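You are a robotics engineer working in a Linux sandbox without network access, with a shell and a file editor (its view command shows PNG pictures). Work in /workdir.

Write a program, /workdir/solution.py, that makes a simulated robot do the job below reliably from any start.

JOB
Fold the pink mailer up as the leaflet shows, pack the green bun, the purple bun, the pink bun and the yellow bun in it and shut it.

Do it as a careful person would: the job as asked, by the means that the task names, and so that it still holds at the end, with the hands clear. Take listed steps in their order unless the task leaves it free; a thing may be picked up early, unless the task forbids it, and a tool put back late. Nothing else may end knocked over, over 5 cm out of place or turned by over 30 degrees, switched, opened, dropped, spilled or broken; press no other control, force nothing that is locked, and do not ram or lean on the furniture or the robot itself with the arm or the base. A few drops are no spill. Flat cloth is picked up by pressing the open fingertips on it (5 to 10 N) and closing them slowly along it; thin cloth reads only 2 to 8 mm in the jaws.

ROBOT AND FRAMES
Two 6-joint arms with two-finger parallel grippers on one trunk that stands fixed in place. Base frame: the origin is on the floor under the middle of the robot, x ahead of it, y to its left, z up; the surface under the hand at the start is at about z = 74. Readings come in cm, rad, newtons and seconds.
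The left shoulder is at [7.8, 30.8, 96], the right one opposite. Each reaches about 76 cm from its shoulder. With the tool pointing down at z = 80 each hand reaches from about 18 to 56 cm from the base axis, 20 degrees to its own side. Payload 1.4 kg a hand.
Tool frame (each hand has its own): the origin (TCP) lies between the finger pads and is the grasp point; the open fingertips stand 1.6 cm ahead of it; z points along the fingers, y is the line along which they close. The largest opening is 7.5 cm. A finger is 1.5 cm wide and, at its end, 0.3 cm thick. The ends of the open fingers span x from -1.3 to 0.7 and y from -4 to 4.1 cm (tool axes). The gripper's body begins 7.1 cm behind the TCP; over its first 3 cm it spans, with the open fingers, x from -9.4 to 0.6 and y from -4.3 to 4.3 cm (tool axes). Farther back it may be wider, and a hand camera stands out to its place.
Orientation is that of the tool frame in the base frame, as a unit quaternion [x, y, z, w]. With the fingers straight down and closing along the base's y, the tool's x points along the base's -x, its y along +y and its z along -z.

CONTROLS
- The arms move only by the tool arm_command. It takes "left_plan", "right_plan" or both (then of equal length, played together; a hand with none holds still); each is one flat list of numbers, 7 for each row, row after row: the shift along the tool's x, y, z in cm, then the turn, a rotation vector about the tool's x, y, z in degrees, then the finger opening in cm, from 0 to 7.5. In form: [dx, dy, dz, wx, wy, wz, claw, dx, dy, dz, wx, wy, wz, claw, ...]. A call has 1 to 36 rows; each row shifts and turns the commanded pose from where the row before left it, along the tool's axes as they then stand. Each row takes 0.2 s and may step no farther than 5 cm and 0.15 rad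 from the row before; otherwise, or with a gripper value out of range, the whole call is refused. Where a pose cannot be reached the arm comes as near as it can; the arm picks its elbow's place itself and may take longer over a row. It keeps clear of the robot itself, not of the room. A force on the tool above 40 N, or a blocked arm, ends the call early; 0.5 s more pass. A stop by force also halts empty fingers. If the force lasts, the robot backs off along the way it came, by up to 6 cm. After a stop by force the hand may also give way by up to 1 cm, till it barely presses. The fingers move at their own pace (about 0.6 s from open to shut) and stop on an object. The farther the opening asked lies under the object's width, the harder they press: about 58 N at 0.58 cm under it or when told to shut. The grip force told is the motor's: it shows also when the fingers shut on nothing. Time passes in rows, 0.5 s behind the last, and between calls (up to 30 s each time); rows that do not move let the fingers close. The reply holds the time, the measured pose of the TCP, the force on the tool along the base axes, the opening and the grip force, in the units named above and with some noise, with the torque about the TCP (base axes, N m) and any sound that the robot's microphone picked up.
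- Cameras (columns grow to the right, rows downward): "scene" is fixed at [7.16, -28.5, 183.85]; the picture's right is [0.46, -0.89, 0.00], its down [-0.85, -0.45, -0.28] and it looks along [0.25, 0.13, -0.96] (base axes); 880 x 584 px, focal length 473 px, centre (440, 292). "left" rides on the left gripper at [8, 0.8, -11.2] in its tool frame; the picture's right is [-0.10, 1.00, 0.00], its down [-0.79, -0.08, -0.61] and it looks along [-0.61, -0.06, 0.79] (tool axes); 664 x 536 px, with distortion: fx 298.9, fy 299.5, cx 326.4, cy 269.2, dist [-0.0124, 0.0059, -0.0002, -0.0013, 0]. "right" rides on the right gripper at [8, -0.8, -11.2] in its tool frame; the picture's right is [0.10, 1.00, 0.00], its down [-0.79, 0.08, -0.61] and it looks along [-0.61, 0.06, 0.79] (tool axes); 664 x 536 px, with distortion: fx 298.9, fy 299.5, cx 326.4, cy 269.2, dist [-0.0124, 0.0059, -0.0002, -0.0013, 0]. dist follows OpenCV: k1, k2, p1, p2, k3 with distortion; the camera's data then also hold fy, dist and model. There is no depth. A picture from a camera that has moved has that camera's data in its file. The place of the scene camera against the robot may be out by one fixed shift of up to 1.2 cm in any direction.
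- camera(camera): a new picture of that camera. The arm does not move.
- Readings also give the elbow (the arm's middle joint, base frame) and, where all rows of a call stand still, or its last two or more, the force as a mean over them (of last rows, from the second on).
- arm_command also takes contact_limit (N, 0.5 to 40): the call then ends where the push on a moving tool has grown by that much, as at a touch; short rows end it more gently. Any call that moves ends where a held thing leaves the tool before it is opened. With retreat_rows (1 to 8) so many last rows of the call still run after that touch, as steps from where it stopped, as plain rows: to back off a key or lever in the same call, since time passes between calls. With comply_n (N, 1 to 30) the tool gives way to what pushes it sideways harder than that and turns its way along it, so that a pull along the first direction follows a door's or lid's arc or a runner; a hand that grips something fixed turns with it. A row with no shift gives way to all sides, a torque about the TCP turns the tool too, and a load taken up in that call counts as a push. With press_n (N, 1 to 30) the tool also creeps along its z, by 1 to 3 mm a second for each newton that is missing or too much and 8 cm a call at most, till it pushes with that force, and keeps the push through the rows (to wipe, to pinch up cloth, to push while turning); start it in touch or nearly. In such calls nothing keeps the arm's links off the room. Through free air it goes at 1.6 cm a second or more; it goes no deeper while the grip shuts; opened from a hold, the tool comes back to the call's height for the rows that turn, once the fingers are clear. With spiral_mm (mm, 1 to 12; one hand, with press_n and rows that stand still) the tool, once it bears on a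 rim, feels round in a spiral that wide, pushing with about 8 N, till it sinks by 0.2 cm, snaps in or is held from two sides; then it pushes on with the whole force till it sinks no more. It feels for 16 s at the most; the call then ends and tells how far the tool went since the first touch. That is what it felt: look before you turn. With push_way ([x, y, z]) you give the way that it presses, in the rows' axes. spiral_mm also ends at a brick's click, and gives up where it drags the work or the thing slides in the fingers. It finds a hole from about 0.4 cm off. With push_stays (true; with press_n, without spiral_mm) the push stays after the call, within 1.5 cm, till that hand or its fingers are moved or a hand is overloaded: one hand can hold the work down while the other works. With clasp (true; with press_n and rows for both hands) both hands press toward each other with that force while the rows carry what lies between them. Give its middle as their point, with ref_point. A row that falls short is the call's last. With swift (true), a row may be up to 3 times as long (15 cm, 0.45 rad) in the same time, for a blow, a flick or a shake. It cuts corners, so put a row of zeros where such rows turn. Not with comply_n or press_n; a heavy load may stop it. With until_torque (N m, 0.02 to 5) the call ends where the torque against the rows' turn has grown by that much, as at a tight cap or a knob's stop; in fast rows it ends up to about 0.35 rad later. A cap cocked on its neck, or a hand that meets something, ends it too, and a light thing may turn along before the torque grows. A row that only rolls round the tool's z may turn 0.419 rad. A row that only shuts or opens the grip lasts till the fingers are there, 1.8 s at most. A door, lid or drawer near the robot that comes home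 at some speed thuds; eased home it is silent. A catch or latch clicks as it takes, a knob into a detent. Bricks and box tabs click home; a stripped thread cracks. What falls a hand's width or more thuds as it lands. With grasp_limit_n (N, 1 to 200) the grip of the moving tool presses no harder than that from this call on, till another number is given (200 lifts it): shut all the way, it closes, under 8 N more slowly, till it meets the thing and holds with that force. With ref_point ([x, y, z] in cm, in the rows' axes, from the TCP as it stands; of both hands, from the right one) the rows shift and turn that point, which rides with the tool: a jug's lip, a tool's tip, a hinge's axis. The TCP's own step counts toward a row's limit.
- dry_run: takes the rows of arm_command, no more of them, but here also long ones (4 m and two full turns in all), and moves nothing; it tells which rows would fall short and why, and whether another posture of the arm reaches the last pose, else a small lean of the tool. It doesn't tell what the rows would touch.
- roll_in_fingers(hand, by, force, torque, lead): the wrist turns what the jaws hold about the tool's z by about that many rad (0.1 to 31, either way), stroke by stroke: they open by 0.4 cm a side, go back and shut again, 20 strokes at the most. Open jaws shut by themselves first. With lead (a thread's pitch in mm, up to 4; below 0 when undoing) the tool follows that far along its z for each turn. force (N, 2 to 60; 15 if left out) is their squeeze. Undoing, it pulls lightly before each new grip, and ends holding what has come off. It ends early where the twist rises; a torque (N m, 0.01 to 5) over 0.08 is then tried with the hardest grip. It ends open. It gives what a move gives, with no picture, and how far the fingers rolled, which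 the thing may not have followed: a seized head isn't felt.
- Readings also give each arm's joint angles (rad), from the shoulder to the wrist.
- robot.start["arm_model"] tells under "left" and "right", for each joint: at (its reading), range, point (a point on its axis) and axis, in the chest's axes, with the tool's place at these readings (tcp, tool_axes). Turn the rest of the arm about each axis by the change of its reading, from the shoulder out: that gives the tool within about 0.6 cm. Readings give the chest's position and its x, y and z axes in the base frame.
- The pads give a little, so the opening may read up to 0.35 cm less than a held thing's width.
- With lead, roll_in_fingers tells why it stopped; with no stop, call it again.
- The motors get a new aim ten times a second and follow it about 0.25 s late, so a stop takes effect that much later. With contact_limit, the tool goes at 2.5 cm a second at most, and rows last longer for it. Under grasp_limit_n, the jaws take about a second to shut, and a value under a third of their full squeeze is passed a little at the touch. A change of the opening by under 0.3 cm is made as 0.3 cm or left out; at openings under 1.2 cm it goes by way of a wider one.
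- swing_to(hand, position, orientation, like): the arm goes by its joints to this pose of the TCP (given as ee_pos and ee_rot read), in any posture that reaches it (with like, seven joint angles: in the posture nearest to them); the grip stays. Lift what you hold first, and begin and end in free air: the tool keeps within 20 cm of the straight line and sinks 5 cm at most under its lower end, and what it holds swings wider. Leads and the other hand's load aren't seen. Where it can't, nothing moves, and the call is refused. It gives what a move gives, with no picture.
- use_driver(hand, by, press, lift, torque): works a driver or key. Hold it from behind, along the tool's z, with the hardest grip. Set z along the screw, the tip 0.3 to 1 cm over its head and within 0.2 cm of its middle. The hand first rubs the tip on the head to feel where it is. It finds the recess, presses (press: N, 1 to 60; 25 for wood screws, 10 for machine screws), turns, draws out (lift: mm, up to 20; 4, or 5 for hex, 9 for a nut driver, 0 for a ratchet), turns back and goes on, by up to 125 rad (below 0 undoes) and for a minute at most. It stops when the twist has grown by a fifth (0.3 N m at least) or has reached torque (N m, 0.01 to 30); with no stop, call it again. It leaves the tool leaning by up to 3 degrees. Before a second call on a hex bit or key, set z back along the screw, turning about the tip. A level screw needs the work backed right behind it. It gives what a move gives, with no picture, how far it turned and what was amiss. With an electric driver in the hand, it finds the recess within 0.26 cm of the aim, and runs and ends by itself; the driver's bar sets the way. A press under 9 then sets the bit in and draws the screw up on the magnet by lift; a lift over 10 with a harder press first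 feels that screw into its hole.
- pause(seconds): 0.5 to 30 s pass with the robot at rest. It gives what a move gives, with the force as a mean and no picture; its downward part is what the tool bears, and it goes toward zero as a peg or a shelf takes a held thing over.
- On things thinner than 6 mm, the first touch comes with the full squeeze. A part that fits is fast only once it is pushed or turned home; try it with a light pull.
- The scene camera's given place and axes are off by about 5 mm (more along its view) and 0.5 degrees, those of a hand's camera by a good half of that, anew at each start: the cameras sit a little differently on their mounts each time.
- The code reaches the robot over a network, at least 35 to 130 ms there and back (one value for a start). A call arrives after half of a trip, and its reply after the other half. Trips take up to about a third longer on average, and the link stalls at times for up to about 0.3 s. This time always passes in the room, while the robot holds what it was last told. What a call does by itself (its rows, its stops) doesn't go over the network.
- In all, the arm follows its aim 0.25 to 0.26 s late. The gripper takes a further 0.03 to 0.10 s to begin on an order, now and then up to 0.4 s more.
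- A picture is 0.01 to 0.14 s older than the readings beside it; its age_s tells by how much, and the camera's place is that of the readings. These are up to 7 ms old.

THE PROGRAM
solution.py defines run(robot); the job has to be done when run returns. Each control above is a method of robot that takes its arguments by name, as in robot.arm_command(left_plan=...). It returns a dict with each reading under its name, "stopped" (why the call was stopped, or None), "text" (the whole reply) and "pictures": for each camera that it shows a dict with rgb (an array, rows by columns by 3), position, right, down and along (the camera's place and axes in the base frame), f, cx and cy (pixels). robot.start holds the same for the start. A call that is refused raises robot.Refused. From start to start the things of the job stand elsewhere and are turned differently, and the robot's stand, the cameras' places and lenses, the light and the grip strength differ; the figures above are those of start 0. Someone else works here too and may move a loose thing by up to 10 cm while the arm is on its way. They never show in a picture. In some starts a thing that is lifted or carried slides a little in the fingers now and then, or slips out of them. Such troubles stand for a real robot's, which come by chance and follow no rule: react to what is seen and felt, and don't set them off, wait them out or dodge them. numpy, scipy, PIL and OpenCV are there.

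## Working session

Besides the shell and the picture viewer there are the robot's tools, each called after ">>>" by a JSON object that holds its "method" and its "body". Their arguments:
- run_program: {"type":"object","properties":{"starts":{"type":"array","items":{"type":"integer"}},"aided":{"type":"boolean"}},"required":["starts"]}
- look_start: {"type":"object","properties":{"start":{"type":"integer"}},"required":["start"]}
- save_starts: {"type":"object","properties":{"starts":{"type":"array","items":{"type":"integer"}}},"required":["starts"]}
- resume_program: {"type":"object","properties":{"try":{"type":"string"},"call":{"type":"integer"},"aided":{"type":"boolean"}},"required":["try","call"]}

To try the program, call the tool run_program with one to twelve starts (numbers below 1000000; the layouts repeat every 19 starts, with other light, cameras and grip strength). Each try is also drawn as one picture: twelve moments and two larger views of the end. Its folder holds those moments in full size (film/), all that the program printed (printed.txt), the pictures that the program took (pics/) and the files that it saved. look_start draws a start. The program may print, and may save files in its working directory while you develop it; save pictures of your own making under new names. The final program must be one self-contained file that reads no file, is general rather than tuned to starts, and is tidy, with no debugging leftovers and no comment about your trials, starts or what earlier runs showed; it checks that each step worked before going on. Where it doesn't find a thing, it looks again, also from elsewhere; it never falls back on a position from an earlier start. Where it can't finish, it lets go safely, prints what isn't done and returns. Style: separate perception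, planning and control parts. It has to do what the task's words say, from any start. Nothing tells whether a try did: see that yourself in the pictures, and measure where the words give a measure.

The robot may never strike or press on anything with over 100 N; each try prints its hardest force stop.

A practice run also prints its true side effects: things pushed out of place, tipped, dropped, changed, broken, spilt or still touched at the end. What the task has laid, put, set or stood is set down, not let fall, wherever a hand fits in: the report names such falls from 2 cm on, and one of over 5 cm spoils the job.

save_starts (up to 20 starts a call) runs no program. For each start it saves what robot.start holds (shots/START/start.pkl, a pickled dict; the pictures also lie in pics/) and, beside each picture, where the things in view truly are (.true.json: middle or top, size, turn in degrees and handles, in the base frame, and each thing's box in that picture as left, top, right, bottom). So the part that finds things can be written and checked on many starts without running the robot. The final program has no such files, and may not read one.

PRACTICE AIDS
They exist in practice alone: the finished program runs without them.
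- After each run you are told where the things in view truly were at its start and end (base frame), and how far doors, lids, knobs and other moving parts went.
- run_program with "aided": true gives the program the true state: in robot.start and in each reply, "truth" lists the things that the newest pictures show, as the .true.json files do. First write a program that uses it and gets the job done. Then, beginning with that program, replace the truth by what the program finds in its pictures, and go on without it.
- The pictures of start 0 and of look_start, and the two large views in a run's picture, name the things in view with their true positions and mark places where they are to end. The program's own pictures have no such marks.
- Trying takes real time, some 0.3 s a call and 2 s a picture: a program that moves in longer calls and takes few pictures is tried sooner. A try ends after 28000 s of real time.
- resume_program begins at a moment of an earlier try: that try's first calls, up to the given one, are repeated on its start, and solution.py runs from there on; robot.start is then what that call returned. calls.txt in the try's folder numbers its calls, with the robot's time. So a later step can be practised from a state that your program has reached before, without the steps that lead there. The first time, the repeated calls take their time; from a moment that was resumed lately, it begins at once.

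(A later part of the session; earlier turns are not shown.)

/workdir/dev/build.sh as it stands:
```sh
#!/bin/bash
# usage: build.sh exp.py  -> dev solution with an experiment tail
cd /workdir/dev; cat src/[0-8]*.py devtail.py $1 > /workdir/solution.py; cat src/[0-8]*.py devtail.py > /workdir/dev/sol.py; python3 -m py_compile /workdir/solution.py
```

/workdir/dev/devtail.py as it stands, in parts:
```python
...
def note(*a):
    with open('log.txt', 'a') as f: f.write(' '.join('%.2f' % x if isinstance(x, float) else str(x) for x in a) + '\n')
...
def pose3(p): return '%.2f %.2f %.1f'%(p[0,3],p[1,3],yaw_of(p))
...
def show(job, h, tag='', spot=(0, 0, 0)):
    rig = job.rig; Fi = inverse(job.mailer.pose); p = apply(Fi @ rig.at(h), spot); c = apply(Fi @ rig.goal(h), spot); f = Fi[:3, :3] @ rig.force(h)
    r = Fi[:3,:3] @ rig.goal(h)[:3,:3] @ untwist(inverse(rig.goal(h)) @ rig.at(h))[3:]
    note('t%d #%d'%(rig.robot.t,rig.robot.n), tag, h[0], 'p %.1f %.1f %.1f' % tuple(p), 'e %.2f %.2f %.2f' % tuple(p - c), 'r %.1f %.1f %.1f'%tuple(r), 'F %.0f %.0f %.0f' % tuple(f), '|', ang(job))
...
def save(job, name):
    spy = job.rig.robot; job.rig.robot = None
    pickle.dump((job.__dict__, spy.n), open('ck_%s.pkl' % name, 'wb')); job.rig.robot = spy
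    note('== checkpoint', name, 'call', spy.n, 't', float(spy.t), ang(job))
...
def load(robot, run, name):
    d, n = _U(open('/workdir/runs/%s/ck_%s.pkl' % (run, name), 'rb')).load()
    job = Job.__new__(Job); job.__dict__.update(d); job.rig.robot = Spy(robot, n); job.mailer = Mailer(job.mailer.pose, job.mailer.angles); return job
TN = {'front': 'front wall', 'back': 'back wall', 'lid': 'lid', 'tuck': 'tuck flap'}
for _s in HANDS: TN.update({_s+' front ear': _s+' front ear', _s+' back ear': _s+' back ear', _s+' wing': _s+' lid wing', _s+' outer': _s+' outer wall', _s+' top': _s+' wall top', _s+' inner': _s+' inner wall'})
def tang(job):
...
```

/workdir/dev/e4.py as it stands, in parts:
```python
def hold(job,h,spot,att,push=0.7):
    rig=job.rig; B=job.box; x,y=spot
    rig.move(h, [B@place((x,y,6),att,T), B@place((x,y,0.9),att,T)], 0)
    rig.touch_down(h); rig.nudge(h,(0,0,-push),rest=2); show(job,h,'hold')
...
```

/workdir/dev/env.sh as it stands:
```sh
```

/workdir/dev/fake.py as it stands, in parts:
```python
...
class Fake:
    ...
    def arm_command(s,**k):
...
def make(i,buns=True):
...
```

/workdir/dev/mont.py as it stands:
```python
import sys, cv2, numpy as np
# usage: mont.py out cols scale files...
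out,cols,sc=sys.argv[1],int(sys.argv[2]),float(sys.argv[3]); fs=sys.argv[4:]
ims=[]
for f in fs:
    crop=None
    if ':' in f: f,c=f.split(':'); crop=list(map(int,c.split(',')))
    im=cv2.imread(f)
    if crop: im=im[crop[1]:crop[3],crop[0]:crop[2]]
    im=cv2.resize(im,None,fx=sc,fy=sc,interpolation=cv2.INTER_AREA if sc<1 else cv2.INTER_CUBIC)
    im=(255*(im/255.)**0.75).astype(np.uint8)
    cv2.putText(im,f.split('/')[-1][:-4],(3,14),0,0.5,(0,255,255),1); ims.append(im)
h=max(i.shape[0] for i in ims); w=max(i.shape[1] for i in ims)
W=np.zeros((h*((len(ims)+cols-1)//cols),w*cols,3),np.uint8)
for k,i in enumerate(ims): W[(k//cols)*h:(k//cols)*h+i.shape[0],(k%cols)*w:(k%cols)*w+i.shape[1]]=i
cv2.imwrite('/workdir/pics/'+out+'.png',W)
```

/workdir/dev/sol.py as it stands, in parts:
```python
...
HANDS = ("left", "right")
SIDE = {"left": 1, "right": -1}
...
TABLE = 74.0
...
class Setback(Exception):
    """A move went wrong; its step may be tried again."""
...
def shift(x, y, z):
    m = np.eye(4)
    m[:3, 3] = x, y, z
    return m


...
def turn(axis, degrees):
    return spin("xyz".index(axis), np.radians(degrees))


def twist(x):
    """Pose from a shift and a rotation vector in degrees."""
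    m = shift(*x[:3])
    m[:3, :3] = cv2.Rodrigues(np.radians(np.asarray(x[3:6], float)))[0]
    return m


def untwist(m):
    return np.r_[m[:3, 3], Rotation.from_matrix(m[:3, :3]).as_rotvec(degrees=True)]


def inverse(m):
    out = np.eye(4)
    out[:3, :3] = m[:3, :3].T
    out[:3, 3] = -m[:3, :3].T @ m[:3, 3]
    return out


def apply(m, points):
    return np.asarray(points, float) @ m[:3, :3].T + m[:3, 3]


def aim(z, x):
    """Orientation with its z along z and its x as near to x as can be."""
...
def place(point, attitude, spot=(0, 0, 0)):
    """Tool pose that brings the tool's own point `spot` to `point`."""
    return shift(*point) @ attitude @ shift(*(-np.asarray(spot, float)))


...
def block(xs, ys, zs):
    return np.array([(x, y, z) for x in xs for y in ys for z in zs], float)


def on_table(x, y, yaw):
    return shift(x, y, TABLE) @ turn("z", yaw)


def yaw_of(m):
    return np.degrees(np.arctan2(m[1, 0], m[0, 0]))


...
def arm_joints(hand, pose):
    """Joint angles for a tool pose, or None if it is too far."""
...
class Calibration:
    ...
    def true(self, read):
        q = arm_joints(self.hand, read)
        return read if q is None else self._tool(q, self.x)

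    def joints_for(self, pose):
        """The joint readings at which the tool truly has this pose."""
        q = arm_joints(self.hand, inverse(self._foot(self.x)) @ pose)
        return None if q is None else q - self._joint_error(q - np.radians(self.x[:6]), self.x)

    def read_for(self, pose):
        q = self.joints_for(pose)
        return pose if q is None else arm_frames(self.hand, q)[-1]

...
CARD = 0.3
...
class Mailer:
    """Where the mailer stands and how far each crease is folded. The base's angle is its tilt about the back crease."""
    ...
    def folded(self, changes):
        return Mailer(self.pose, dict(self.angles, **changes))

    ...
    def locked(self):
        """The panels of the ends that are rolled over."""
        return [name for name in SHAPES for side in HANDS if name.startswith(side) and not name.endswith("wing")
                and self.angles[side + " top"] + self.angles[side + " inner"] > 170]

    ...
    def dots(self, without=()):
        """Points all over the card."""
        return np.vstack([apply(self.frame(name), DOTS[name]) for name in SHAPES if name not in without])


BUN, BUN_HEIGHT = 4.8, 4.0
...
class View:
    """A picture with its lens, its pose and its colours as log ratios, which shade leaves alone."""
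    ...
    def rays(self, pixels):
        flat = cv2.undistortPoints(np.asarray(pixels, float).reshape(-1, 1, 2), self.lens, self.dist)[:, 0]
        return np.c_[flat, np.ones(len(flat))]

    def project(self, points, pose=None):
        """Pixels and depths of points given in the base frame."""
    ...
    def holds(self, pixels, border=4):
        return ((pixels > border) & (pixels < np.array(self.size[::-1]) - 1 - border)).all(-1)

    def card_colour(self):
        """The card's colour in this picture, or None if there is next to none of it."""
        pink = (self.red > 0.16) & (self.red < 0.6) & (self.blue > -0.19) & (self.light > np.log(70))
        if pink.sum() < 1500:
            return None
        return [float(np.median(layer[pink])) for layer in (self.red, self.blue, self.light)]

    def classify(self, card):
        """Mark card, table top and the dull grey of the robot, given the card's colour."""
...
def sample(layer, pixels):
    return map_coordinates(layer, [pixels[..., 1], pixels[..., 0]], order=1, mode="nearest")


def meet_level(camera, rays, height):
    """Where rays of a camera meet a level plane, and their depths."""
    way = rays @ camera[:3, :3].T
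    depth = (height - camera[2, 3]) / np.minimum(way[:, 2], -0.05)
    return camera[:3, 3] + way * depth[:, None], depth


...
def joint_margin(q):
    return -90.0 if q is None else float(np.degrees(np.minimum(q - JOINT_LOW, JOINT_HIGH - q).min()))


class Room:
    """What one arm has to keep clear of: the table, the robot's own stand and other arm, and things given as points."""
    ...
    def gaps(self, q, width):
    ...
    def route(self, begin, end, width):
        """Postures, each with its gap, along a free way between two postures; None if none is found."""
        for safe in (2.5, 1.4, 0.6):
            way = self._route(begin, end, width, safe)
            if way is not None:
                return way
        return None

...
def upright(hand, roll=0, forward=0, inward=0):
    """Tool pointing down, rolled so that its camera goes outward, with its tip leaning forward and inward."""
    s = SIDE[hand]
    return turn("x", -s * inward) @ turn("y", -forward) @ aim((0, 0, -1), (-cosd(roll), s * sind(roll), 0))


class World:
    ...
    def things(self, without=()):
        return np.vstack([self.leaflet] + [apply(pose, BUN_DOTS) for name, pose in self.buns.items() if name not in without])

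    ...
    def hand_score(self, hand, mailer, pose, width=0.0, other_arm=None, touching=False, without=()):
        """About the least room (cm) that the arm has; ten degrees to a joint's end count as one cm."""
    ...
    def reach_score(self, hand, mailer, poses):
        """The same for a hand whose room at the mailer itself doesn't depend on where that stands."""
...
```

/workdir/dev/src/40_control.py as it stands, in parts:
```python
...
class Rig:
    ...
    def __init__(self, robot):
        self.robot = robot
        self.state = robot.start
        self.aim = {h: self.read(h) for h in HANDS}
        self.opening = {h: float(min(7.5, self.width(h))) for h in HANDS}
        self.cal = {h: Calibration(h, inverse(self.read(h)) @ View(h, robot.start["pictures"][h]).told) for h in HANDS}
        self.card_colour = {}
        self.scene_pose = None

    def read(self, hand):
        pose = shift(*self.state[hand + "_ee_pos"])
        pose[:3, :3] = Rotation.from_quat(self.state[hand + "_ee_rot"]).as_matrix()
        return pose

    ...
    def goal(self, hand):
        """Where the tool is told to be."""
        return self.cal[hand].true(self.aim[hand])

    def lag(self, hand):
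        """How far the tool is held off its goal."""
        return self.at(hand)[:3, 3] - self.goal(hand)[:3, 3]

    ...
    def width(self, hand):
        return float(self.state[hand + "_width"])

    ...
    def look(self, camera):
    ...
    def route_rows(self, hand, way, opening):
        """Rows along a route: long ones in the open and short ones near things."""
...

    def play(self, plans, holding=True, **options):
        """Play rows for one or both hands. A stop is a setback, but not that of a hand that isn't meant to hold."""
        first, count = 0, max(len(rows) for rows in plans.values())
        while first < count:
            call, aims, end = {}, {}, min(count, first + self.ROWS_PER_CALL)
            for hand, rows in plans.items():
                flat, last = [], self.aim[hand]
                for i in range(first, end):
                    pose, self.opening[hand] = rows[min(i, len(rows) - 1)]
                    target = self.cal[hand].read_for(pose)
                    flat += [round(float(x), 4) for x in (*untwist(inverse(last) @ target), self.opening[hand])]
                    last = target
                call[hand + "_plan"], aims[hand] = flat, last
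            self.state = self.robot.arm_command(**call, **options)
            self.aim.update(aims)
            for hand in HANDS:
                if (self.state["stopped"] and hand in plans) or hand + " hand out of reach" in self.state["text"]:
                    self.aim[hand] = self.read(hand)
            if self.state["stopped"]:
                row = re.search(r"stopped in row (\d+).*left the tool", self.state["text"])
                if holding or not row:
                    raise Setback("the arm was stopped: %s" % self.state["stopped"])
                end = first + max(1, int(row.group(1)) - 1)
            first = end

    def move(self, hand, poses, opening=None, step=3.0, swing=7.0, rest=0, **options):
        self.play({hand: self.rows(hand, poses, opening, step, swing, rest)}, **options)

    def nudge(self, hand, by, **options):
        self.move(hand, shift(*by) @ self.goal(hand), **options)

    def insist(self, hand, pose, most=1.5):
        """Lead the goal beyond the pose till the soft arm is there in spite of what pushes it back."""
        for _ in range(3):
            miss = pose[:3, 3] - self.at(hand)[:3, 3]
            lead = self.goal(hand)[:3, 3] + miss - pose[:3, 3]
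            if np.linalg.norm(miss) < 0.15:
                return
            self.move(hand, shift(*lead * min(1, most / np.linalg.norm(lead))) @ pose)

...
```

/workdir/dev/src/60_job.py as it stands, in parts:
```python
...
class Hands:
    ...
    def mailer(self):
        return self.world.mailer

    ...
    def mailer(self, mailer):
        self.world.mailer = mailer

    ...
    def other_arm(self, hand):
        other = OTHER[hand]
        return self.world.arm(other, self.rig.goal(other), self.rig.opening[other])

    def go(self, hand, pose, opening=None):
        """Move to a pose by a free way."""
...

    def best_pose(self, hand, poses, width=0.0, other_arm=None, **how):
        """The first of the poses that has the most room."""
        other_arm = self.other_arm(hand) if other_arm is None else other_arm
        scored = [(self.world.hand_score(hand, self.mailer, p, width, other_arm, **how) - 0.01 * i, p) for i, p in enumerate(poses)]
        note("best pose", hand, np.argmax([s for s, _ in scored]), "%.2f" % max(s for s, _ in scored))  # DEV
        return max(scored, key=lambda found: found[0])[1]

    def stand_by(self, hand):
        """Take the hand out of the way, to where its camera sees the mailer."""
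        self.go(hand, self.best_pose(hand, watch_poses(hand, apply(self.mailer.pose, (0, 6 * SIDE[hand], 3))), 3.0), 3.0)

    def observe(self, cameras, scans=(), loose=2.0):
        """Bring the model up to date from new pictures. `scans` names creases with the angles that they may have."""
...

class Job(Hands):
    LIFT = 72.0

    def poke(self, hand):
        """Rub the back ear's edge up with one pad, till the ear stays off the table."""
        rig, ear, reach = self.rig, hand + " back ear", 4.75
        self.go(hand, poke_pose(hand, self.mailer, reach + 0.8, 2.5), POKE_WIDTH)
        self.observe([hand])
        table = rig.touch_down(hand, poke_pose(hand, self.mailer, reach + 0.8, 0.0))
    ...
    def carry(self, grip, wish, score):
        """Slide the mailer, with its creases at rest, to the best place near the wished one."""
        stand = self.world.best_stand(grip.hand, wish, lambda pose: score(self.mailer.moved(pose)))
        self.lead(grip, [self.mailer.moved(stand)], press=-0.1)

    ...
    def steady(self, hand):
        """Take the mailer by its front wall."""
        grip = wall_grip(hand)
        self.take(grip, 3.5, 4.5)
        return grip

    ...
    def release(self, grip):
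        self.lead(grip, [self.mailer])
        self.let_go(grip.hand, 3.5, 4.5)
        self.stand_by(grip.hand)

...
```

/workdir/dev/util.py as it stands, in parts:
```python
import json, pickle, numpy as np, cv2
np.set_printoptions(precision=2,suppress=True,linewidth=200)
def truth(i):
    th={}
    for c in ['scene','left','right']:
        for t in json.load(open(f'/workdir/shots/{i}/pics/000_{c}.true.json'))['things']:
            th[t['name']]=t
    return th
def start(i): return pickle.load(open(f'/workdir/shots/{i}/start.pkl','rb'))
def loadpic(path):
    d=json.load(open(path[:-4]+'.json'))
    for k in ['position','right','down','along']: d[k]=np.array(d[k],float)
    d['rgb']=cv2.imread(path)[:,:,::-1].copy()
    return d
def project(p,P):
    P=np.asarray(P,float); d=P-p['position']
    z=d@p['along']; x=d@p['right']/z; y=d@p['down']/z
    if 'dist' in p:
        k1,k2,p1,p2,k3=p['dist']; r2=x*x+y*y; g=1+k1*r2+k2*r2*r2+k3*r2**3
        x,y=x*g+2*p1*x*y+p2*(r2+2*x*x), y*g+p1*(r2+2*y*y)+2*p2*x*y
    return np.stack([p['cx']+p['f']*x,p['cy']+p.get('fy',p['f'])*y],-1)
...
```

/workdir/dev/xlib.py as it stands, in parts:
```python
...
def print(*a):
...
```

```bash
cd /workdir; grep -v '^cal' runs/048_start10/log.txt | sed -E 's/ (rbe|rfe|riw|row|rwt|lbe|lfe|liw|low|lwt|lo|lt|li|ro|rt|ri)=[0-9.]+//g' | cut -c1-260 | head -24; cd dev; . env.sh; F=../runs/048_start10/film; python3 mont.py m 3 0.8 $F/03_529s.png $F/04_536s.png $F/05_550s.png $F/06_550s.png ../runs/048_start10/pics/384_scene.png $F/07_573s.png; sed -n 314,334p ../runs/048_start10/calls.txt | cut -c1-150
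```

```text
stand [ 40 -10 -10] [ 40.  -2. -10.] 0.43
t537 #314 led w 0.20 r p -5.3 -9.8 4.8 e -0.23 -0.54 -0.36 r -0.1 0.2 0.0 F -1 0 -0 | (41.1 -2.4 -10) bw=89.4 fw=90.8 l=-1.0 rlw=11.7 tf=3.6
t538 #315 led w 0.20 r p -5.3 -9.8 4.6 e -0.21 -0.55 0.05 r -0.2 0.4 0.1 F -2 -3 14 | (41.1 -2.4 -10) bw=89.4 fw=90.9 l=-1.0 rlw=11.7 tf=3.6
t542 #317 see l 39.93 -2.37 -9.9 moved [-0.   -0.38  0.08] share 0.78/81 f=89 b=90 t=3 lw=86 rw=9 | (41.1 -2.4 -10) bw=89.4 fw=90.9 llw=86.0 rlw=11.7 tf=3.6
t545 #319 pinch 0.20 l p 5.2 9.3 19.3 e 0.01 0.10 -1.07 r -0.9 -0.1 -0.3 F -1 -0 -0 | (41.1 -2.4 -10) bw=89.5 fw=91.0 llw=86.0 l=-0.9 rlw=11.7 tf=3.4
  !! call 320 ['the right forearm leant on something, up to 11 N']
t549 #320 led w 0.20 l p 1.4 9.2 16.4 e 0.02 0.02 -0.41 r -0.5 -0.7 -1.0 F -1 6 10 | (41.5 -2.4 -10) fw=89.9 llw=85.9 l=5.9 rlw=11.7 tf=79.1
t549 #321 peak l p 1.4 9.2 16.4 e 0.02 0.02 -0.41 r -0.5 -0.7 -1.0 F -1 6 10 | (41.5 -2.4 -10) fw=89.9 llw=85.9 l=5.9 rlw=11.7 tf=79.2
  !! call 323 ['the right forearm leant on something, up to 20 N']
t558 #323 led w 0.20 l p 2.5 9.4 18.2 e 0.15 0.17 -0.89 r 0.1 -2.7 -1.2 F -1 3 0 | (41.7 -2.4 -11 tilt1) bw=90.5 fw=89.4 llw=85.9 l=5.2 rlw=11.7 tf=47.1
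  !! call 324 ['the right forearm leant on something, up to 19 N']
best pose left 0 1.50
stand [34  0  0] [ 33.   6. -18.] 1.50
t566 #326 led w 0.20 r p -5.3 -9.7 4.8 e -0.09 -0.44 -0.35 r -0.6 0.2 0.6 F 0 -2 0 | (34.2 5.6 -18) bw=90.5 fw=89.9 llw=85.9 l=1.6 rlw=11.6 tf=45.7
t566 #327 led w 0.20 r p -5.3 -9.7 4.7 e -0.15 -0.36 -0.31 r -0.5 0.2 0.6 F -0 -1 7 | (34.2 5.7 -18) bw=90.5 fw=89.9 llw=85.9 l=1.6 rlw=11.6 tf=45.7
best pose right 0 1.50
t572 #332 see lrs 32.72 5.96 -17.5 moved [-0.25 -0.12  0.48] share 0.62/765 f=92 b=90 t=48 lw=86 rw=12 | (34.2 5.7 -18) fw=89.9 llw=85.9 l=1.5 rlw=11.6 tf=45.6
t576 #334 see l 32.85 5.95 -17.3 moved [0.13 0.03 0.18] share 0.58/109 f=89 b=89 l=3 t=48 lw=86 rw=11 | (34.2 5.7 -18) bw=90.5 fw=89.9 llw=85.9 l=1.5 rlw=11.6 tf=45.6
t579 #336 pinch 0.20 l p -5.0 9.2 4.1 e 0.23 -0.13 -0.94 r -1.0 -0.5 -0.6 F 0 0 0 | (34.4 5.5 -18 tilt3) bw=90.2 fw=86.3 llw=85.9 l=1.4 tf=68.7
t580 #337 led w 0.20 l p -5.2 9.1 4.1 e 0.16 -0.22 -0.98 r -1.0 -0.1 -0.7 F 2 -0 -0 | (34.2 5.4 -18 tilt2) bw=90.1 fw=86.3 llw=85.9 l=1.5 tf=68.7
stand [32.85 -5.95 17.34] [30.85  6.05 -6.66] 0.25
t583 #338 led w 0.20 l p -5.4 9.1 4.5 e -0.09 -0.20 -0.62 r -0.7 0.4 -0.6 F -0 1 -0 | (32.0 -6.6 5 tilt1) bw=90.2 fw=88.7 llw=85.9 l=1.5 tf=45.7
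t584 #339 led w 0.20 l p -5.4 9.2 3.9 e -0.07 -0.13 -0.64 r -0.6 0.5 -0.6 F -1 1 1 | (32.0 -6.5 6 tilt1) bw=90.2 fw=88.8 llw=85.9 l=1.5 tf=45.7
t587 #341 see r 30.53 -6.35 5.7 moved [-0.36 -0.26 -0.99] share 0.47/124 f=88 b=91 t=46 lw=86 rw=10 | (32.0 -6.5 6 tilt1) bw=90.2 fw=88.8 llw=85.9 rlw=11.6
314 537.9 s arm_command
315 538.7 s arm_command
316 542.5 s arm_command
317 542.6 s camera
318 544.2 s arm_command
319 545.8 s arm_command
320 549.8 s arm_command
321 549.9 s camera
322 556.6 s pause
323 558.8 s arm_command
324 560.6 s arm_command
325 563.7 s arm_command
326 566.1 s arm_command
327 566.9 s arm_command
328 568.9 s arm_command
329 572.2 s arm_command
330 572.4 s camera
331 572.5 s camera
332 572.7 s camera
333 576.2 s arm_command
334 576.3 s camera
```

View /workdir/pics/m.png

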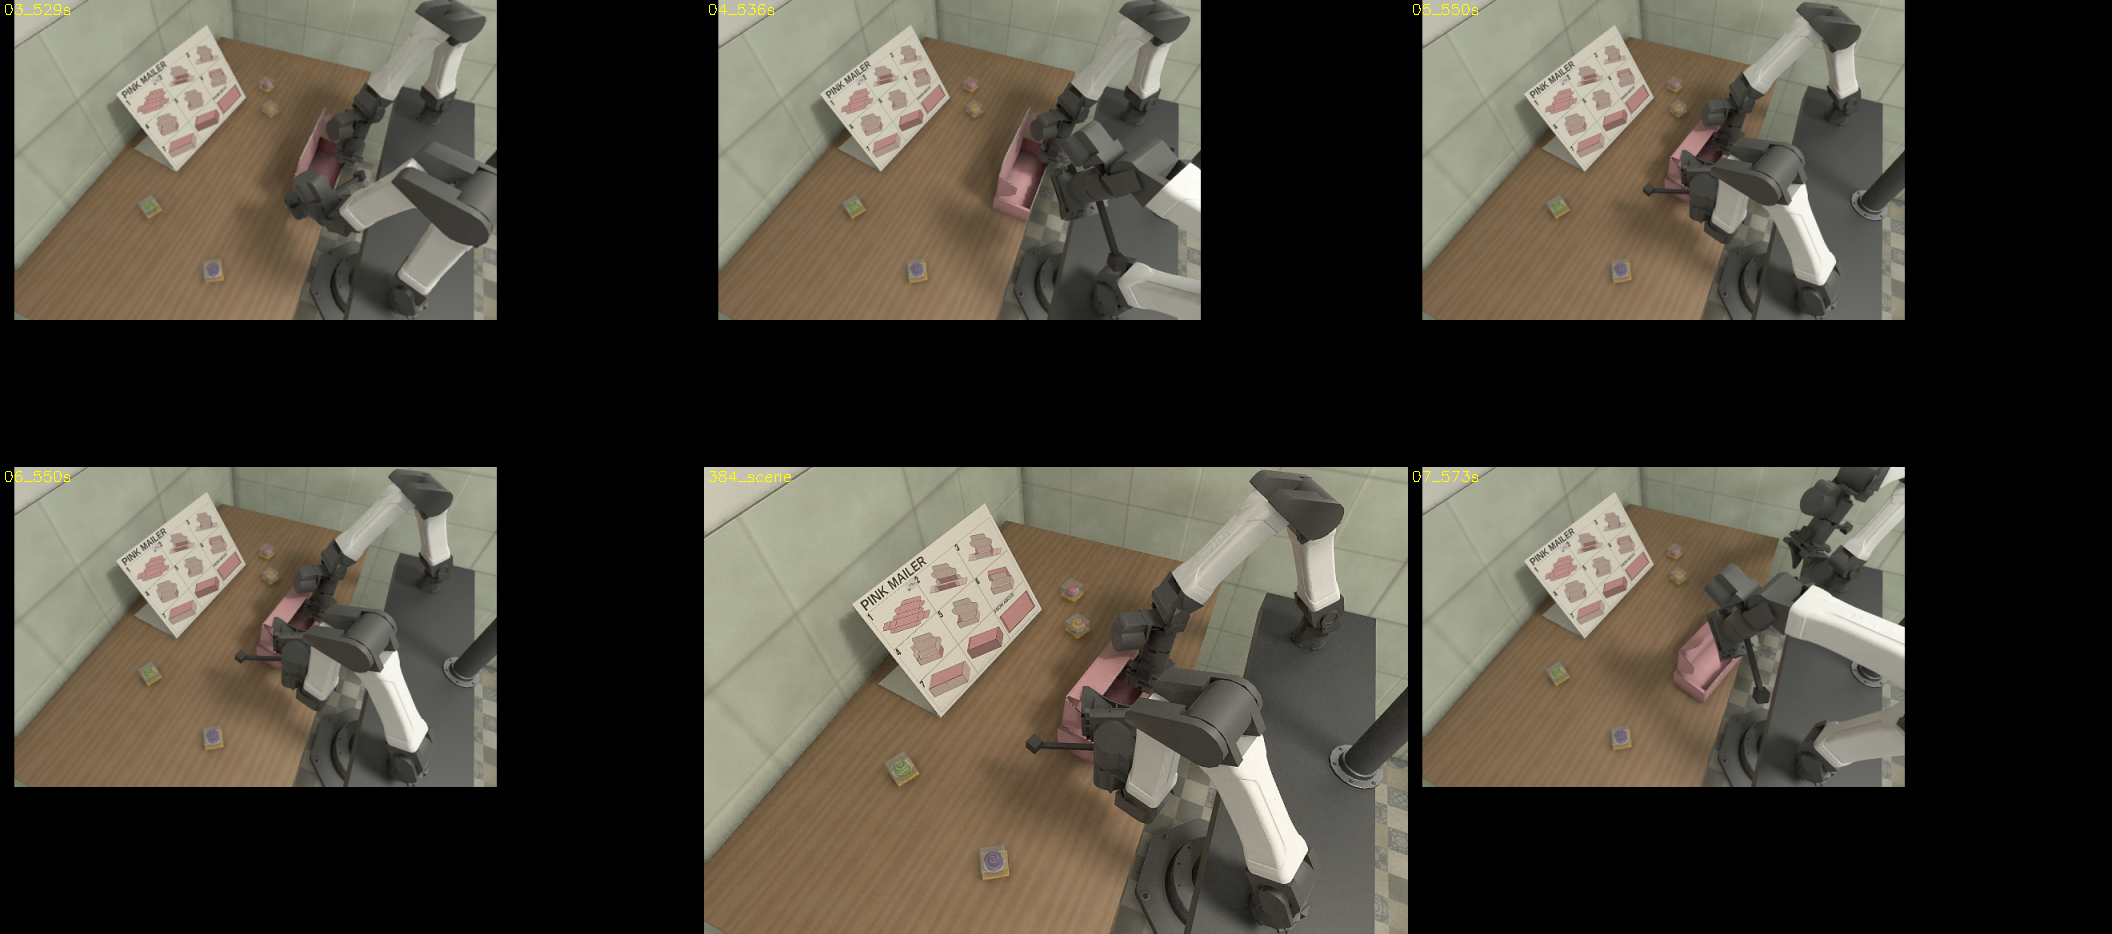

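```bash
cd /workdir/dev; . env.sh; cat > src/34_buns.py <<'E'
BUN_COLOURS = {"green": (-0.40, -0.45), "purple": (-0.20, 0.16), "pink": (-0.01, 0.0), "yellow": (-0.15, -0.38)}
PACK = np.vstack([block((-2.4, 2.4), (-2.4, 2.4), (0, 0.55)), block((-2.15, 2.15), (-2.15, 2.15), [BUN_HEIGHT])])


class BunFinder:
    """Finds the buns in a picture: each is a coloured swirl under a clear cover on a gold foot."""

    def __init__(self, view):
        self.view = view
        self.red, self.blue = view.red - view.card[0], view.blue - view.card[1]
        wood = view.wood > 0
        table = [np.median(layer[wood][::7]) for layer in (self.red, self.blue)] if wood.sum() > 2000 else (-0.07, -0.33)
        odd = np.clip((np.hypot((self.red - table[0]) / 0.07, (self.blue - table[1]) / 0.11) - 0.6) / 0.8, 0, 1)
        self.bare = (1 - odd).astype(np.float32)
        around = cv2.blur(view.light * self.bare, (71, 71)) / (cv2.blur(self.bare, (71, 71)) + 1e-4)
        self.pack = (odd * (view.light > around - 0.25) * ((view.light < around + 0.6) | (self.blue < -0.3))).astype(np.float32)
        self.gold = (self.pack * (self.blue < table[1] - 0.12) * (self.red > -0.25)).astype(np.float32)

    def spots(self):
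        """Small things of a bun's colour amid bare table, the likeliest first: (colour, pose)."""
        cell = 0.4
        xs, ys = np.arange(10, 88, cell), np.arange(-72, 72, cell)
        pixels, depth = self.view.project(np.stack(np.meshgrid(xs, ys, [TABLE + 2.1], indexing="ij"), -1)[:, :, 0])
        known = self.view.holds(pixels) & (depth > 8) & (depth < self.view.f / 2.5)
        radii = np.hypot(*np.meshgrid(*[np.arange(-15, 16) * cell] * 2))

        def mean(layer, inner, outer):
            ring = ((radii >= inner) & (radii <= outer)).astype(np.float32)
            return cv2.filter2D((sample(layer, pixels) * known).astype(np.float32), -1, ring / ring.sum())

        blob = mean(self.pack, 0, 2.6) * np.minimum(mean(self.bare, 4.2, 6.0) + 0.2, 1) * np.minimum(0.5 + 15 * mean(self.gold, 1.5, 4.5), 1)
        red, blue, found = mean(self.red, 0, 1.1), mean(self.blue, 0, 1.1), []
        for colour, hue in BUN_COLOURS.items():
            score = (blob * np.exp(-((red - hue[0]) / 0.14) ** 4 - ((blue - hue[1]) / 0.2) ** 4)).astype(np.float32)
            for _ in range(3):
                i, j = np.unravel_index(score.argmax(), score.shape)
                if score[i, j] > 0.3:
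                    found.append((float(score[i, j]), colour, on_table(xs[i], ys[j], 0)))
                score[max(i - 10, 0):i + 11, max(j - 10, 0):j + 11] = 0
        return [(colour, pose) for _, colour, pose in sorted(found, key=lambda spot: -spot[0])]

    def fit(self, guess, reach=2.0):
        """The pose near the guess at which the pack's silhouette fits best, and how well it does, from 0 to 1."""
        view, pose, score = self.view, guess, 0.0
        votes = self.pack * (1 - view.pink) - self.bare - 0.5 * view.pink
        for far, yaws in ((reach, np.arange(-45, 45, 7.5)), (0.6, np.arange(-8, 8.1, 2))):
            middle, depth = view.project(apply(pose, (0, 0, 2)))
            if depth < 6 or not view.holds(middle):
                return guess, 0.0
            dot = depth / view.f / 0.1
            slack, size = int(far / 0.1), 56
            patch = cv2.warpAffine(votes, np.c_[np.eye(2) * dot, size + slack - middle * dot], (2 * (size + slack) + 1,) * 2)
            tried = []
            for yaw in yaws:
                corners = (view.project(apply(pose @ turn("z", yaw), PACK))[0] - middle) * dot + size
                inside = cv2.fillConvexPoly(np.zeros((2 * size + 1,) * 2, np.uint8), cv2.convexHull(np.round(corners * 16).astype(np.int32)), 1, shift=4)
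                deep, clear = (cv2.distanceTransform(mask, cv2.DIST_L2, 3) for mask in (inside, 1 - inside))
                stencil = (inside * np.clip(1.5 - deep / 8, 0.15, 1) - (1 - inside) * np.clip(1.5 - clear / 8, 0, 1)).astype(np.float32)
                _, best, _, at = cv2.minMaxLoc(cv2.matchTemplate(patch, stencil / np.abs(stencil).sum(), cv2.TM_CCORR))
                tried.append((best, yaw, at))
            score, yaw, at = max(tried)
            point = meet_level(view.pose, view.rays(middle + (np.array(at) - slack) / dot), pose[2, 3] + 2)[0][0]
            pose = shift(*point[:2], pose[2, 3]) @ turn("z", yaw_of(pose) + yaw)
        return pose, float(score)

    def colour_at(self, pose):
        """The colour of the bun at this pose, or None if it has none of the four."""
        pixels = self.view.project(apply(pose, block(*[np.linspace(-0.7, 0.7, 4)] * 2, (1.7, 2.1, 2.5))))[0]
        hue = np.array([np.median(sample(layer, pixels)) for layer in (self.red, self.blue)])
        misses = {colour: np.linalg.norm((hue - own) * (1.4, 1)) for colour, own in BUN_COLOURS.items()}
        colour = min(misses, key=misses.get)
        return colour if misses[colour] < 0.26 else None

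    def buns(self):
        """For each colour that is seen, its pose and how well it fits."""
        found = {}
        for colour, guess in self.spots():
            pose, score = self.fit(guess)
            if score > found.get(colour, (None, 0.42))[1] and self.colour_at(pose) == colour:
                found[colour] = (pose, score)
        return found


E
./build.sh x1.py; cat > /tmp/b2.py <<'E'
from sol import *
import util
for i in range(19):
    d=util.truth(i); st=util.start(i)
    for cam in ('scene','left','right'):
        v=View(cam,st['pictures'][cam]); card=v.card_colour()
        if card is None: continue
        v.classify(card); F=BunFinder(v)
        for c,g in F.spots():
            p,s=F.fit(g); x,y=p[:2,3]
            dd={k:np.hypot(d[k+' bun']['centre'][0]-x,d[k+' bun']['centre'][1]-y) for k in BUN_COLOURS}; k=min(dd,key=dd.get)
            print('TRUE' if dd[k]<(3 if cam=='scene' else 6) and k==c else 'FALSE',cam,'s %.2f'%s,i,c,F.colour_at(p),k,'d %.1f (%.0f %.0f) yaw %.0f'%(dd[k],x,y,(yaw_of(p)-d[k+' bun']['yaw']+45)%90-45))
E
time python3 /tmp/b2.py | sort > /tmp/b2.txt; grep -c FALSE /tmp/b2.txt; grep FALSE /tmp/b2.txt | awk '$4>0.3 && $6==$7' ; grep TRUE /tmp/b2.txt | awk '{printf "%s:%s:%s:%s:y%s  ", substr($2,1,1),$4,substr($6,1,2),($6==$7?"":"X"),$NF} END {print ""}'
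```

```text
233
FALSE left s 0.46 10 yellow yellow yellow d 6.6 (56 -19) yaw -5
FALSE left s 0.47 13 pink pink pink d 6.5 (66 -31) yaw -4
FALSE left s 0.54 10 pink pink yellow d 5.5 (62 -29) yaw -5
FALSE left s 0.57 3 pink pink pink d 7.8 (48 -37) yaw -4
FALSE right s 0.53 17 purple purple purple d 7.2 (43 45) yaw 0
FALSE right s 0.55 16 purple purple purple d 12.8 (61 48) yaw 13
FALSE right s 0.55 16 purple purple purple d 12.9 (61 48) yaw 22
FALSE right s 0.60 3 green green green d 6.2 (50 15) yaw 12
FALSE right s 0.68 10 purple purple purple d 8.3 (55 43) yaw -8
FALSE right s 0.68 10 purple purple purple d 8.3 (55 43) yaw -8
FALSE scene s 0.37 1 purple purple purple d 3.2 (36 34) yaw 4
FALSE scene s 0.51 15 pink pink pink d 3.8 (19 -49) yaw 2
FALSE scene s 0.69 15 yellow yellow yellow d 3.8 (54 -33) yaw -6
l:0.38:pu::y-6  l:0.39:pu:X:y-0  l:0.44:pu::y-2  l:0.47:pi::y2  l:0.48:pi::y4  l:0.51:pu::y-0  l:0.53:ye:X:y-39  l:0.64:gr::y1  l:0.64:pi::y-3  l:0.69:pi::y-4  l:0.69:pi::y5  l:0.71:pi::y-1  l:0.73:pi::y-3  l:0.73:pi::y-4  l:0.74:pu::y8  l:0.76:ye::y-8  l:0.76:ye::y-8  l:0.77:gr::y-0  l:0.78:gr::y-0  l:0.79:pu::y2  l:0.79:pu::y2  l:0.79:gr::y-4  l:0.81:gr::y4  l:0.81:gr::y3  l:0.82:gr::y2  l:0.82:pu::y2  l:0.83:gr::y4  l:0.84:pu::y-3  l:0.84:pu::y0  l:0.84:pu::y3  l:0.85:pu::y0  l:0.85:pu::y2  l:0.85:gr::y2  l:0.87:gr::y-1  r:0.00:pu::y28  r:0.23:ye:X:y-38  r:0.32:pi::y-4  r:0.35:pu::y2  r:0.38:ye::y2  r:0.41:ye::y2  r:0.44:gr::y-2  r:0.45:pi::y3  r:0.48:pi::y-6  r:0.53:gr::y3  r:0.54:ye::y0  r:0.59:pi::y-2  r:0.60:ye::y1  r:0.65:gr::y-4  r:0.68:pi::y0  r:0.71:ye::y2  r:0.72:gr::y1  r:0.72:pu::y8  r:0.74:pi::y-2  r:0.74:pi::y4  r:0.74:gr::y-5  r:0.75:pu::y10  r:0.75:pi::y2  r:0.75:pu::y-2  r:0.75:pu::y0  r:0.75:gr::y-2  r:0.76:gr::y-0  r:0.76:pi::y0  r:0.76:pu::y4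  r:0.76:pi::y-4  r:0.76:pi::y1  r:0.78:pu::y2  r:0.78:pi::y4  r:0.79:gr::y4  r:0.79:gr::y0  r:0.80:pi::y-4  r:0.80:ye::y2  r:0.80:ye::y0  r:0.81:ye::y-1  r:0.81:ye::y-3  r:0.81:ye::y1  r:0.82:ye::y-2  r:0.82:ye::y1  r:0.83:ye::y-1  r:0.83:ye::y-3  r:0.86:ye::y-2  r:0.86:ye::y3  s:0.40:ye::y-2  s:0.43:ye::y1  s:0.44:ye::y4  s:0.47:pi::y-2  s:0.50:pi::y-2  s:0.51:gr::y-20  s:0.56:pi::y0  s:0.57:pi::y4  s:0.57:gr::y-2  s:0.61:pi::y-0  s:0.62:pi::y2  s:0.62:pi::y2  s:0.65:pi::y2  s:0.68:ye::y-1  s:0.70:ye::y5  s:0.70:ye::y5  s:0.72:ye::y-1  s:0.72:pi::y2  s:0.72:pu::y2  s:0.73:pi::y1  s:0.74:gr::y3  s:0.74:pu::y-0  s:0.74:pi::y-1  s:0.75:ye::y0  s:0.75:gr::y-2  s:0.76:pu::y2  s:0.76:ye::y-5  s:0.77:gr::y-2  s:0.77:pi::y-2  s:0.78:ye::y0  s:0.79:ye::y-2  s:0.79:ye::y-1  s:0.79:ye::y-1  s:0.79:pu::y-5  s:0.80:pi::y0  s:0.80:gr::y-3  s:0.82:pu::y2  s:0.82:pu::y-2  s:0.82:pu::y2  s:0.83:gr::y-2  s:0.83:pu::y-2  s:0.83:ye::y-1  s:0.84:ye::y-1  s:0.84:pu::y0  s:0.84:gr::y1  s:0.85:pu::y0  s:0.85:gr::y-0  s:0.85:gr::y-1  s:0.85:ye::y1  s:0.86:gr::y1  s:0.86:gr::y2  s:0.86:gr::y-2  s:0.86:gr::y-1  s:0.86:pu::y0  s:0.87:gr::y0  s:0.87:gr::y-1  s:0.88:gr::y0  s:0.88:pu::y0  s:0.88:pu::y-0  s:0.88:pu::y1  s:0.89:pu::y0  s:0.89:pu::y0  
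real	0m14.786s
user	0m14.674s
sys	0m0.198s
```

```bash
cd /workdir/dev; . env.sh; python3 - <<'E'
import re
p='src/40_control.py'; s=open(p).read()
s=s.replace('''        self.card_colour = {}
''','''        self.trim = {h: np.zeros(3) for h in HANDS}
        self.card_colour = {}
''')
s=s.replace('''        """Where the tool is told to be."""
        return self.cal[hand].true(self.aim[hand])
''','''        """Where the tool is meant to be: its aim, less the trim that makes up for the soft joints."""
        return shift(*-self.trim[hand]) @ self.cal[hand].true(self.aim[hand])
''')
a=s.index('    def play('); b=s.index('    def move(')
s=s[:a]+'''    def play(self, plans, holding=True, **options):
        """Play rows for one or both hands. A stop is a setback, but not that of a hand that isn't meant to hold."""
        count = max(len(rows) for rows in plans.values())
        left = {hand: rows + rows[-1:] * (count - len(rows)) for hand, rows in plans.items()}
        while any(left.values()):
            call, aims = {}, {}
            for hand, rows in left.items():
                flat, last = [], self.aim[hand]
                for pose, self.opening[hand] in rows[:self.ROWS_PER_CALL]:
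                    step = untwist(inverse(last) @ self.cal[hand].read_for(shift(*self.trim[hand]) @ pose))
                    step = np.round(step / max(1, np.linalg.norm(step[:3]) / 4.95, np.linalg.norm(step[3:]) / 8.55), 4)
                    flat += [*map(float, step), round(float(np.clip(self.opening[hand], 0, 7.5)), 3)]
                    last = last @ twist(step)
                call[hand + "_plan"], aims[hand] = flat, last
            self.state, played = self.robot.arm_command(**call, **options), self.ROWS_PER_CALL
            self.aim.update(aims)
            for hand in HANDS:
                if (self.state["stopped"] and hand in plans) or hand + " hand out of reach" in self.state["text"]:
                    self.aim[hand] = self.read(hand)
            if self.state["stopped"]:
                row = re.search(r"stopped in row (\\d+).*left the tool", self.state["text"])
                if holding or not row:
                    raise Setback("the arm was stopped: %s" % self.state["stopped"])
                played = max(1, int(row.group(1)) - 1)
            left = {hand: rows[played:] for hand, rows in left.items()}

    def retrim(self, hand, axes=(0, 0, 1)):
        """In free air: from the next move on, aim off by as much as the tool now lags along these axes."""
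        self.trim[hand] = np.clip(self.trim[hand] - self.lag(hand), -1.5, 1.5) * axes

    def settle(self, hand, within=0.15):
        """In free air: trim the aim till the tool is at its goal."""
        pose = self.goal(hand)
        for _ in range(3):
            if np.linalg.norm(self.lag(hand)) > within:
                self.retrim(hand, (1, 1, 1))
                self.move(hand, pose)

'''+s[b:]
open(p,'w').write(s)

s=open('src/60_job.py').read()
a=s.index('class Job(Hands):')
open('src/50_hands.py','w').write(s[:a]); open('src/60_fold.py','w').write(s[a:].replace('class Job(Hands):','class Folder(Hands):')+'\n\n')
import os; os.remove('src/60_job.py')
p='src/50_hands.py'; s=open(p).read()
a=s.index('    def go('); b=s.index('    def best_pose(')
s=s[:a]+'''    def go(self, hand, pose, opening=None, load=0.0):
        """Move to a pose by a free way, with a load of this radius."""
        rig, cal = self.rig, self.rig.cal[hand]
        opening = rig.opening[hand] if opening is None else opening
        room = Room(cal, np.vstack([self.mailer.dots(), self.world.things()]), self.other_arm(hand), load)
        begin, end = cal.joints_for(rig.goal(hand)), cal.joints_for(pose)
        begin = arm_joints(hand, rig.read(hand)) if begin is None else begin
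        way = None if joint_margin(end) < 1 else room.route(begin, end, BUN if load else max(opening, rig.opening[hand]))
        if way is None:
            note("no way", hand, joint_margin(end), end is not None and room.gaps(end, opening), room.gaps(begin, opening))  # DEV
            raise Setback("no free way for the %s hand" % hand)
        rig.play({hand: rig.route_rows(hand, way, opening)}, holding=bool(load))
        rig.retrim(hand)

'''+s[b:]
open(p,'w').write(s)

open('src/38_planbuns.py','w').write('''BUN_PLACES = {"green": (7.6, 8.15), "purple": (2.0, 2.72), "pink": (-3.5, -2.72), "yellow": (-8.6, -8.15)}
BUN_ROW, PACK_LEANS, TABLE_LEANS = -0.4, (0, 10, 20, 30), (0, 10, 20, 30, 40, 48, 55, 62)


def bun_grip(hand, quarter, lean):
    """The tool in a bun's frame: from above, turned by some quarters, and leaning back toward its camera."""
    return turn("z", 90 * quarter) @ place((0, 0, 2.75), upright(hand, 0, lean), (-0.3, 0, 0.5))


def bun_place(hand, mailer, y):
    """A bun in the mailer, turned so that a hand with no quarter turn has its camera toward its own end."""
    return mailer.pose @ shift(BUN_ROW, y, CARD) @ turn("z", -90 * SIDE[hand])


def pick_score(world, hand, colour, pose):
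    """Room for taking or leaving a bun on the table at this pose of the tool, and for looking at it first."""
    return min(world.hand_score(hand, world.mailer, pose, 7.5, without=[colour]),
               world.hand_score(hand, world.mailer, pose @ shift(0, 0, -7), 7.5, without=[colour]))


def best_pick(world, hand, colour, bun, leans):
    """The best way to take or leave a bun: (score, quarter, lean)."""
    return max((min(pick_score(world, hand, colour, bun @ bun_grip(hand, quarter, lean)), 1.0) - 0.004 * lean - 0.02 * abs(quarter), quarter, lean)
               for lean in leans for quarter in (0, 1, -1, 2))


''')
open('src/70_pack.py','w').write('''class Packer(Hands):
    """Moves the buns."""
    SOFT_GRIP = 4.5

    def sight_bun(self, hand, colour):
        """Correct a bun's place from the hand's camera."""
        finder = BunFinder(self.rig.look(hand))
        pose, score = finder.fit(self.world.buns[colour], 3.0)
        note("sight", colour, pose3(pose), "%.2f" % score, finder.colour_at(pose), untwist(inverse(self.world.buns[colour]) @ pose)[[0, 1, 5]])  # DEV
        if score < 0.45 or finder.colour_at(pose) != colour:
            raise Setback("the %s bun is not where it was" % colour)
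        self.world.buns[colour] = pose

    def pick_bun(self, hand, colour, quarter, lean):
        rig, buns, grip = self.rig, self.world.buns, bun_grip(hand, quarter, lean)
        self.go(hand, buns[colour] @ grip @ shift(0, 0, -7), 7.5)
        self.sight_bun(hand, colour)
        pose = buns[colour] @ grip
        rig.move(hand, [pose @ shift(0, 0, -6), pose], step=1.5)
        rig.settle(hand, 0.2)
        rig.look(hand)  # DEV
        rig.move(hand, pose, 0.0, rest=8, grasp_limit_n=self.SOFT_GRIP)
        show(self, hand, "bun w %.2f f %.1f" % (rig.width(hand), rig.state[hand + "_grasp_force"]))  # DEV
        del buns[colour]
        rig.nudge(hand, (0, 0, 2.5), step=1.0, rest=2)
        rig.look(hand)  # DEV
        show(self, hand, "lifted w %.2f" % rig.width(hand))  # DEV
        if not 3.8 < rig.width(hand) < 5.3:
            raise Setback("the %s bun is not in the hand" % colour)

    def pack(self, colour):
        rig, world = self.rig, self.world
        hand = "left" if BUN_PLACES[colour][1] > 0 else "right"
        _, quarter, lean = best_pick(world, hand, colour, world.buns[colour], PACK_LEANS)
        note("pick", colour, _, quarter, lean)  # DEV
        self.pick_bun(hand, colour, quarter, lean)
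        enter, rest = (bun_place(hand, self.mailer, y) @ bun_grip(hand, 0, lean) for y in BUN_PLACES[colour])
        self.go(hand, shift(0, 0, 7.5) @ enter, load=3.4)
        rig.settle(hand)
        rig.look(hand)  # DEV
        rig.move(hand, [shift(0, 0, 0.8) @ enter, shift(0, 0, 0.6) @ rest], step=1.0)
        rig.settle(hand)
        rig.move(hand, shift(0, 0, -0.2) @ rest, step=0.4)
        rig.look(hand)  # DEV
        show(self, hand, "set w %.2f" % rig.width(hand))  # DEV
        rig.move(hand, rig.goal(hand), rig.width(hand) + 0.9, rest=3, holding=False)
        rig.move(hand, rig.goal(hand) @ shift(0, 0, -7), step=1.5)
        world.buns[colour] = bun_place(hand, self.mailer, BUN_PLACES[colour][1])
        rig.look(hand)  # DEV
        show(self, hand, "left it")  # DEV


''')
open('src/80_job.py','w').write('''class Job(Folder, Packer):
    pass


''')
s=open('devtail.py').read()
s=s.replace("job.mailer = Mailer(job.mailer.pose, job.mailer.angles); return job","job.mailer = Mailer(job.mailer.pose, job.mailer.angles)\n    if not hasattr(job.rig,'trim'): job.rig.trim={h:np.zeros(3) for h in HANDS}\n    return job")
s+='''def buntruth(job):
    tr=job.rig.robot.truth; m=tr['pink mailer']; M=on_table(m['centre'][0],m['centre'][1],(m['yaw']+180)%180-90)
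    for t in job.rig.robot.now:
        if t['name'].endswith(' bun') and 'goal' not in t['name']: note('   ',t['name'],t['centre'],'in box',apply(inverse(M),t['centre']),'yaw %.0f'%((t['yaw']-m['yaw']+45)%90-45),'tilt',t['tilt'])
'''
open('devtail.py','w').write(s)
E
cat > x1.py <<'E'
@guarded
def run(robot):
    job=load(robot,'045_start10','tray'); rig=job.rig
    job.mailer=job.mailer.folded({n:90 for n in job.mailer.locked()})
    job.observe([*HANDS,'scene']); 
    job.world.buns={c:p for c,(p,s) in BunFinder(rig.look('scene')).buns().items()}; note({c:pose3(p) for c,p in job.world.buns.items()}); buntruth(job)
    g=job.steady('right'); job.carry(g,(35,0,0),lambda m:job.world.reach_score('right',m,[g.pose(m)])); job.release(g); job.observe([*HANDS,'scene'])
    for c in ('green','pink'):
        h='left' if c=='green' else 'right'
        sc,q,lean=best_pick(job.world,h,c,job.world.buns[c],TABLE_LEANS); note(c,sc,q,lean)
        job.pick_bun(h,c,q,lean)
        spot=on_table(42,42*SIDE[h],0); sc,q,_=best_pick(job.world,h,c,spot,[lean]); note(sc,q)
        p=spot@bun_grip(h,q,lean); job.go(h,shift(0,0,2.5)@p,load=3.4); rig.move(h,shift(0,0,0.6)@p,step=1); rig.settle(h); rig.move(h,shift(0,0,-0.2)@p,step=0.4); show(job,h,'set')
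        rig.move(h,rig.goal(h),6.5,rest=3,holding=False); rig.move(h,rig.goal(h)@shift(0,0,-7),step=1.5); job.world.buns[c]=spot; job.sight_bun(h,c); buntruth(job)
    for c in BUN_PLACES:
        job.pack(c); buntruth(job)
        if c in ('purple','yellow'): job.stand_by('left' if c=='purple' else 'right'); job.observe([*HANDS,'scene'])
    save(job,'packed')
E
./build.sh x1.py; cat > /tmp/k2.py <<'E'
from fake import *
for i in range(19):
    job=make(i); w=job.world; s=''
    for c in BUN_PLACES:
        h='left' if BUN_PLACES[c][1]>0 else 'right'
        s+=' %s(%.0f %.0f) %.1f q%d l%d |'%(c[:2],*w.buns[c][:2,3],*best_pick(w,h,c,w.buns[c],TABLE_LEANS))
    print(i,s)
E
python3 /tmp/k2.py
```

```text
0  gr(46 16) 1.0 q0 l0 | pu(47 32) 1.0 q1 l0 | pi(49 -38) 1.0 q0 l0 | ye(25 -44) 0.5 q2 l0 |
1  gr(60 18) 0.9 q0 l20 | pu(34 32) 1.0 q1 l0 | pi(68 -42) 0.8 q1 l40 | ye(28 -41) 1.0 q1 l0 |
2  gr(58 16) 0.9 q-1 l20 | pu(42 17) 1.0 q0 l0 | pi(40 -38) 1.0 q-1 l0 | ye(45 -58) 1.0 q1 l0 |
3  gr(53 20) 0.9 q-1 l10 | pu(36 23) 1.0 q0 l0 | pi(50 -45) 1.0 q1 l0 | ye(31 -48) 1.0 q1 l0 |
4  gr(32 38) 1.0 q0 l0 | pu(45 27) 1.0 q0 l0 | pi(28 -24) 1.0 q0 l0 | ye(25 -43) 1.0 q1 l0 |
5  gr(47 13) 1.0 q0 l0 | pu(62 20) 0.9 q1 l30 | pi(34 -45) 1.0 q0 l0 | ye(45 -49) 1.0 q-1 l0 |
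6  gr(52 30) 1.0 q-1 l0 | pu(25 33) -0.3 q-1 l0 | pi(47 -27) 1.0 q0 l0 | ye(27 -26) 1.0 q0 l0 |
7  gr(56 30) 1.0 q0 l0 | pu(60 17) 0.9 q0 l20 | pi(66 -34) 0.8 q-1 l40 | ye(53 -44) 1.0 q1 l0 |
8  gr(55 15) 1.0 q0 l10 | pu(34 20) 1.0 q0 l0 | pi(42 -54) 1.0 q0 l0 | ye(66 -39) 0.8 q-1 l40 |
9  gr(32 31) 1.0 q0 l0 | pu(58 24) 0.9 q1 l20 | pi(48 -28) 1.0 q0 l0 | ye(39 -46) 1.0 q0 l0 |
10  gr(76 28) -0.3 q-1 l62 | pu(50 37) 1.0 q1 l0 | pi(64 -38) 0.9 q0 l30 | ye(58 -25) 0.9 q1 l20 |
11  gr(19 20) -0.4 q2 l0 | pu(35 18) 1.0 q0 l0 | pi(57 -37) 1.0 q0 l10 | ye(33 -43) 1.0 q0 l0 |
12  gr(29 19) 1.0 q0 l0 | pu(32 27) 1.0 q0 l0 | pi(50 -30) 1.0 q0 l0 | ye(33 -42) 1.0 q-1 l0 |
13  gr(35 26) 1.0 q1 l0 | pu(44 35) 1.0 q0 l0 | pi(62 -26) 0.9 q0 l20 | ye(50 -32) 1.0 q0 l0 |
14  gr(55 18) 1.0 q0 l10 | pu(67 16) 0.8 q0 l48 | pi(56 -38) 1.0 q-1 l0 | ye(45 -38) 1.0 q1 l0 |
15  gr(27 33) 1.0 q1 l0 | pu(50 18) 1.0 q-1 l0 | pi(19 -45) -0.4 q0 l0 | ye(52 -30) 1.0 q1 l0 |
16  gr(36 40) 1.0 q0 l0 | pu(53 38) 1.0 q2 l0 | pi(51 -31) 1.0 q0 l0 | ye(29 -26) 1.0 q0 l0 |
17  gr(26 40) 1.0 q2 l0 | pu(40 39) 1.0 q-1 l0 | pi(24 -23) -0.4 q2 l0 | ye(40 -30) 1.0 q0 l0 |
18  gr(41 48) 1.0 q0 l0 | pu(51 37) 1.0 q0 l0 | pi(55 -26) 1.0 q0 l0 | ye(44 -42) 1.0 q0 l0 |
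```

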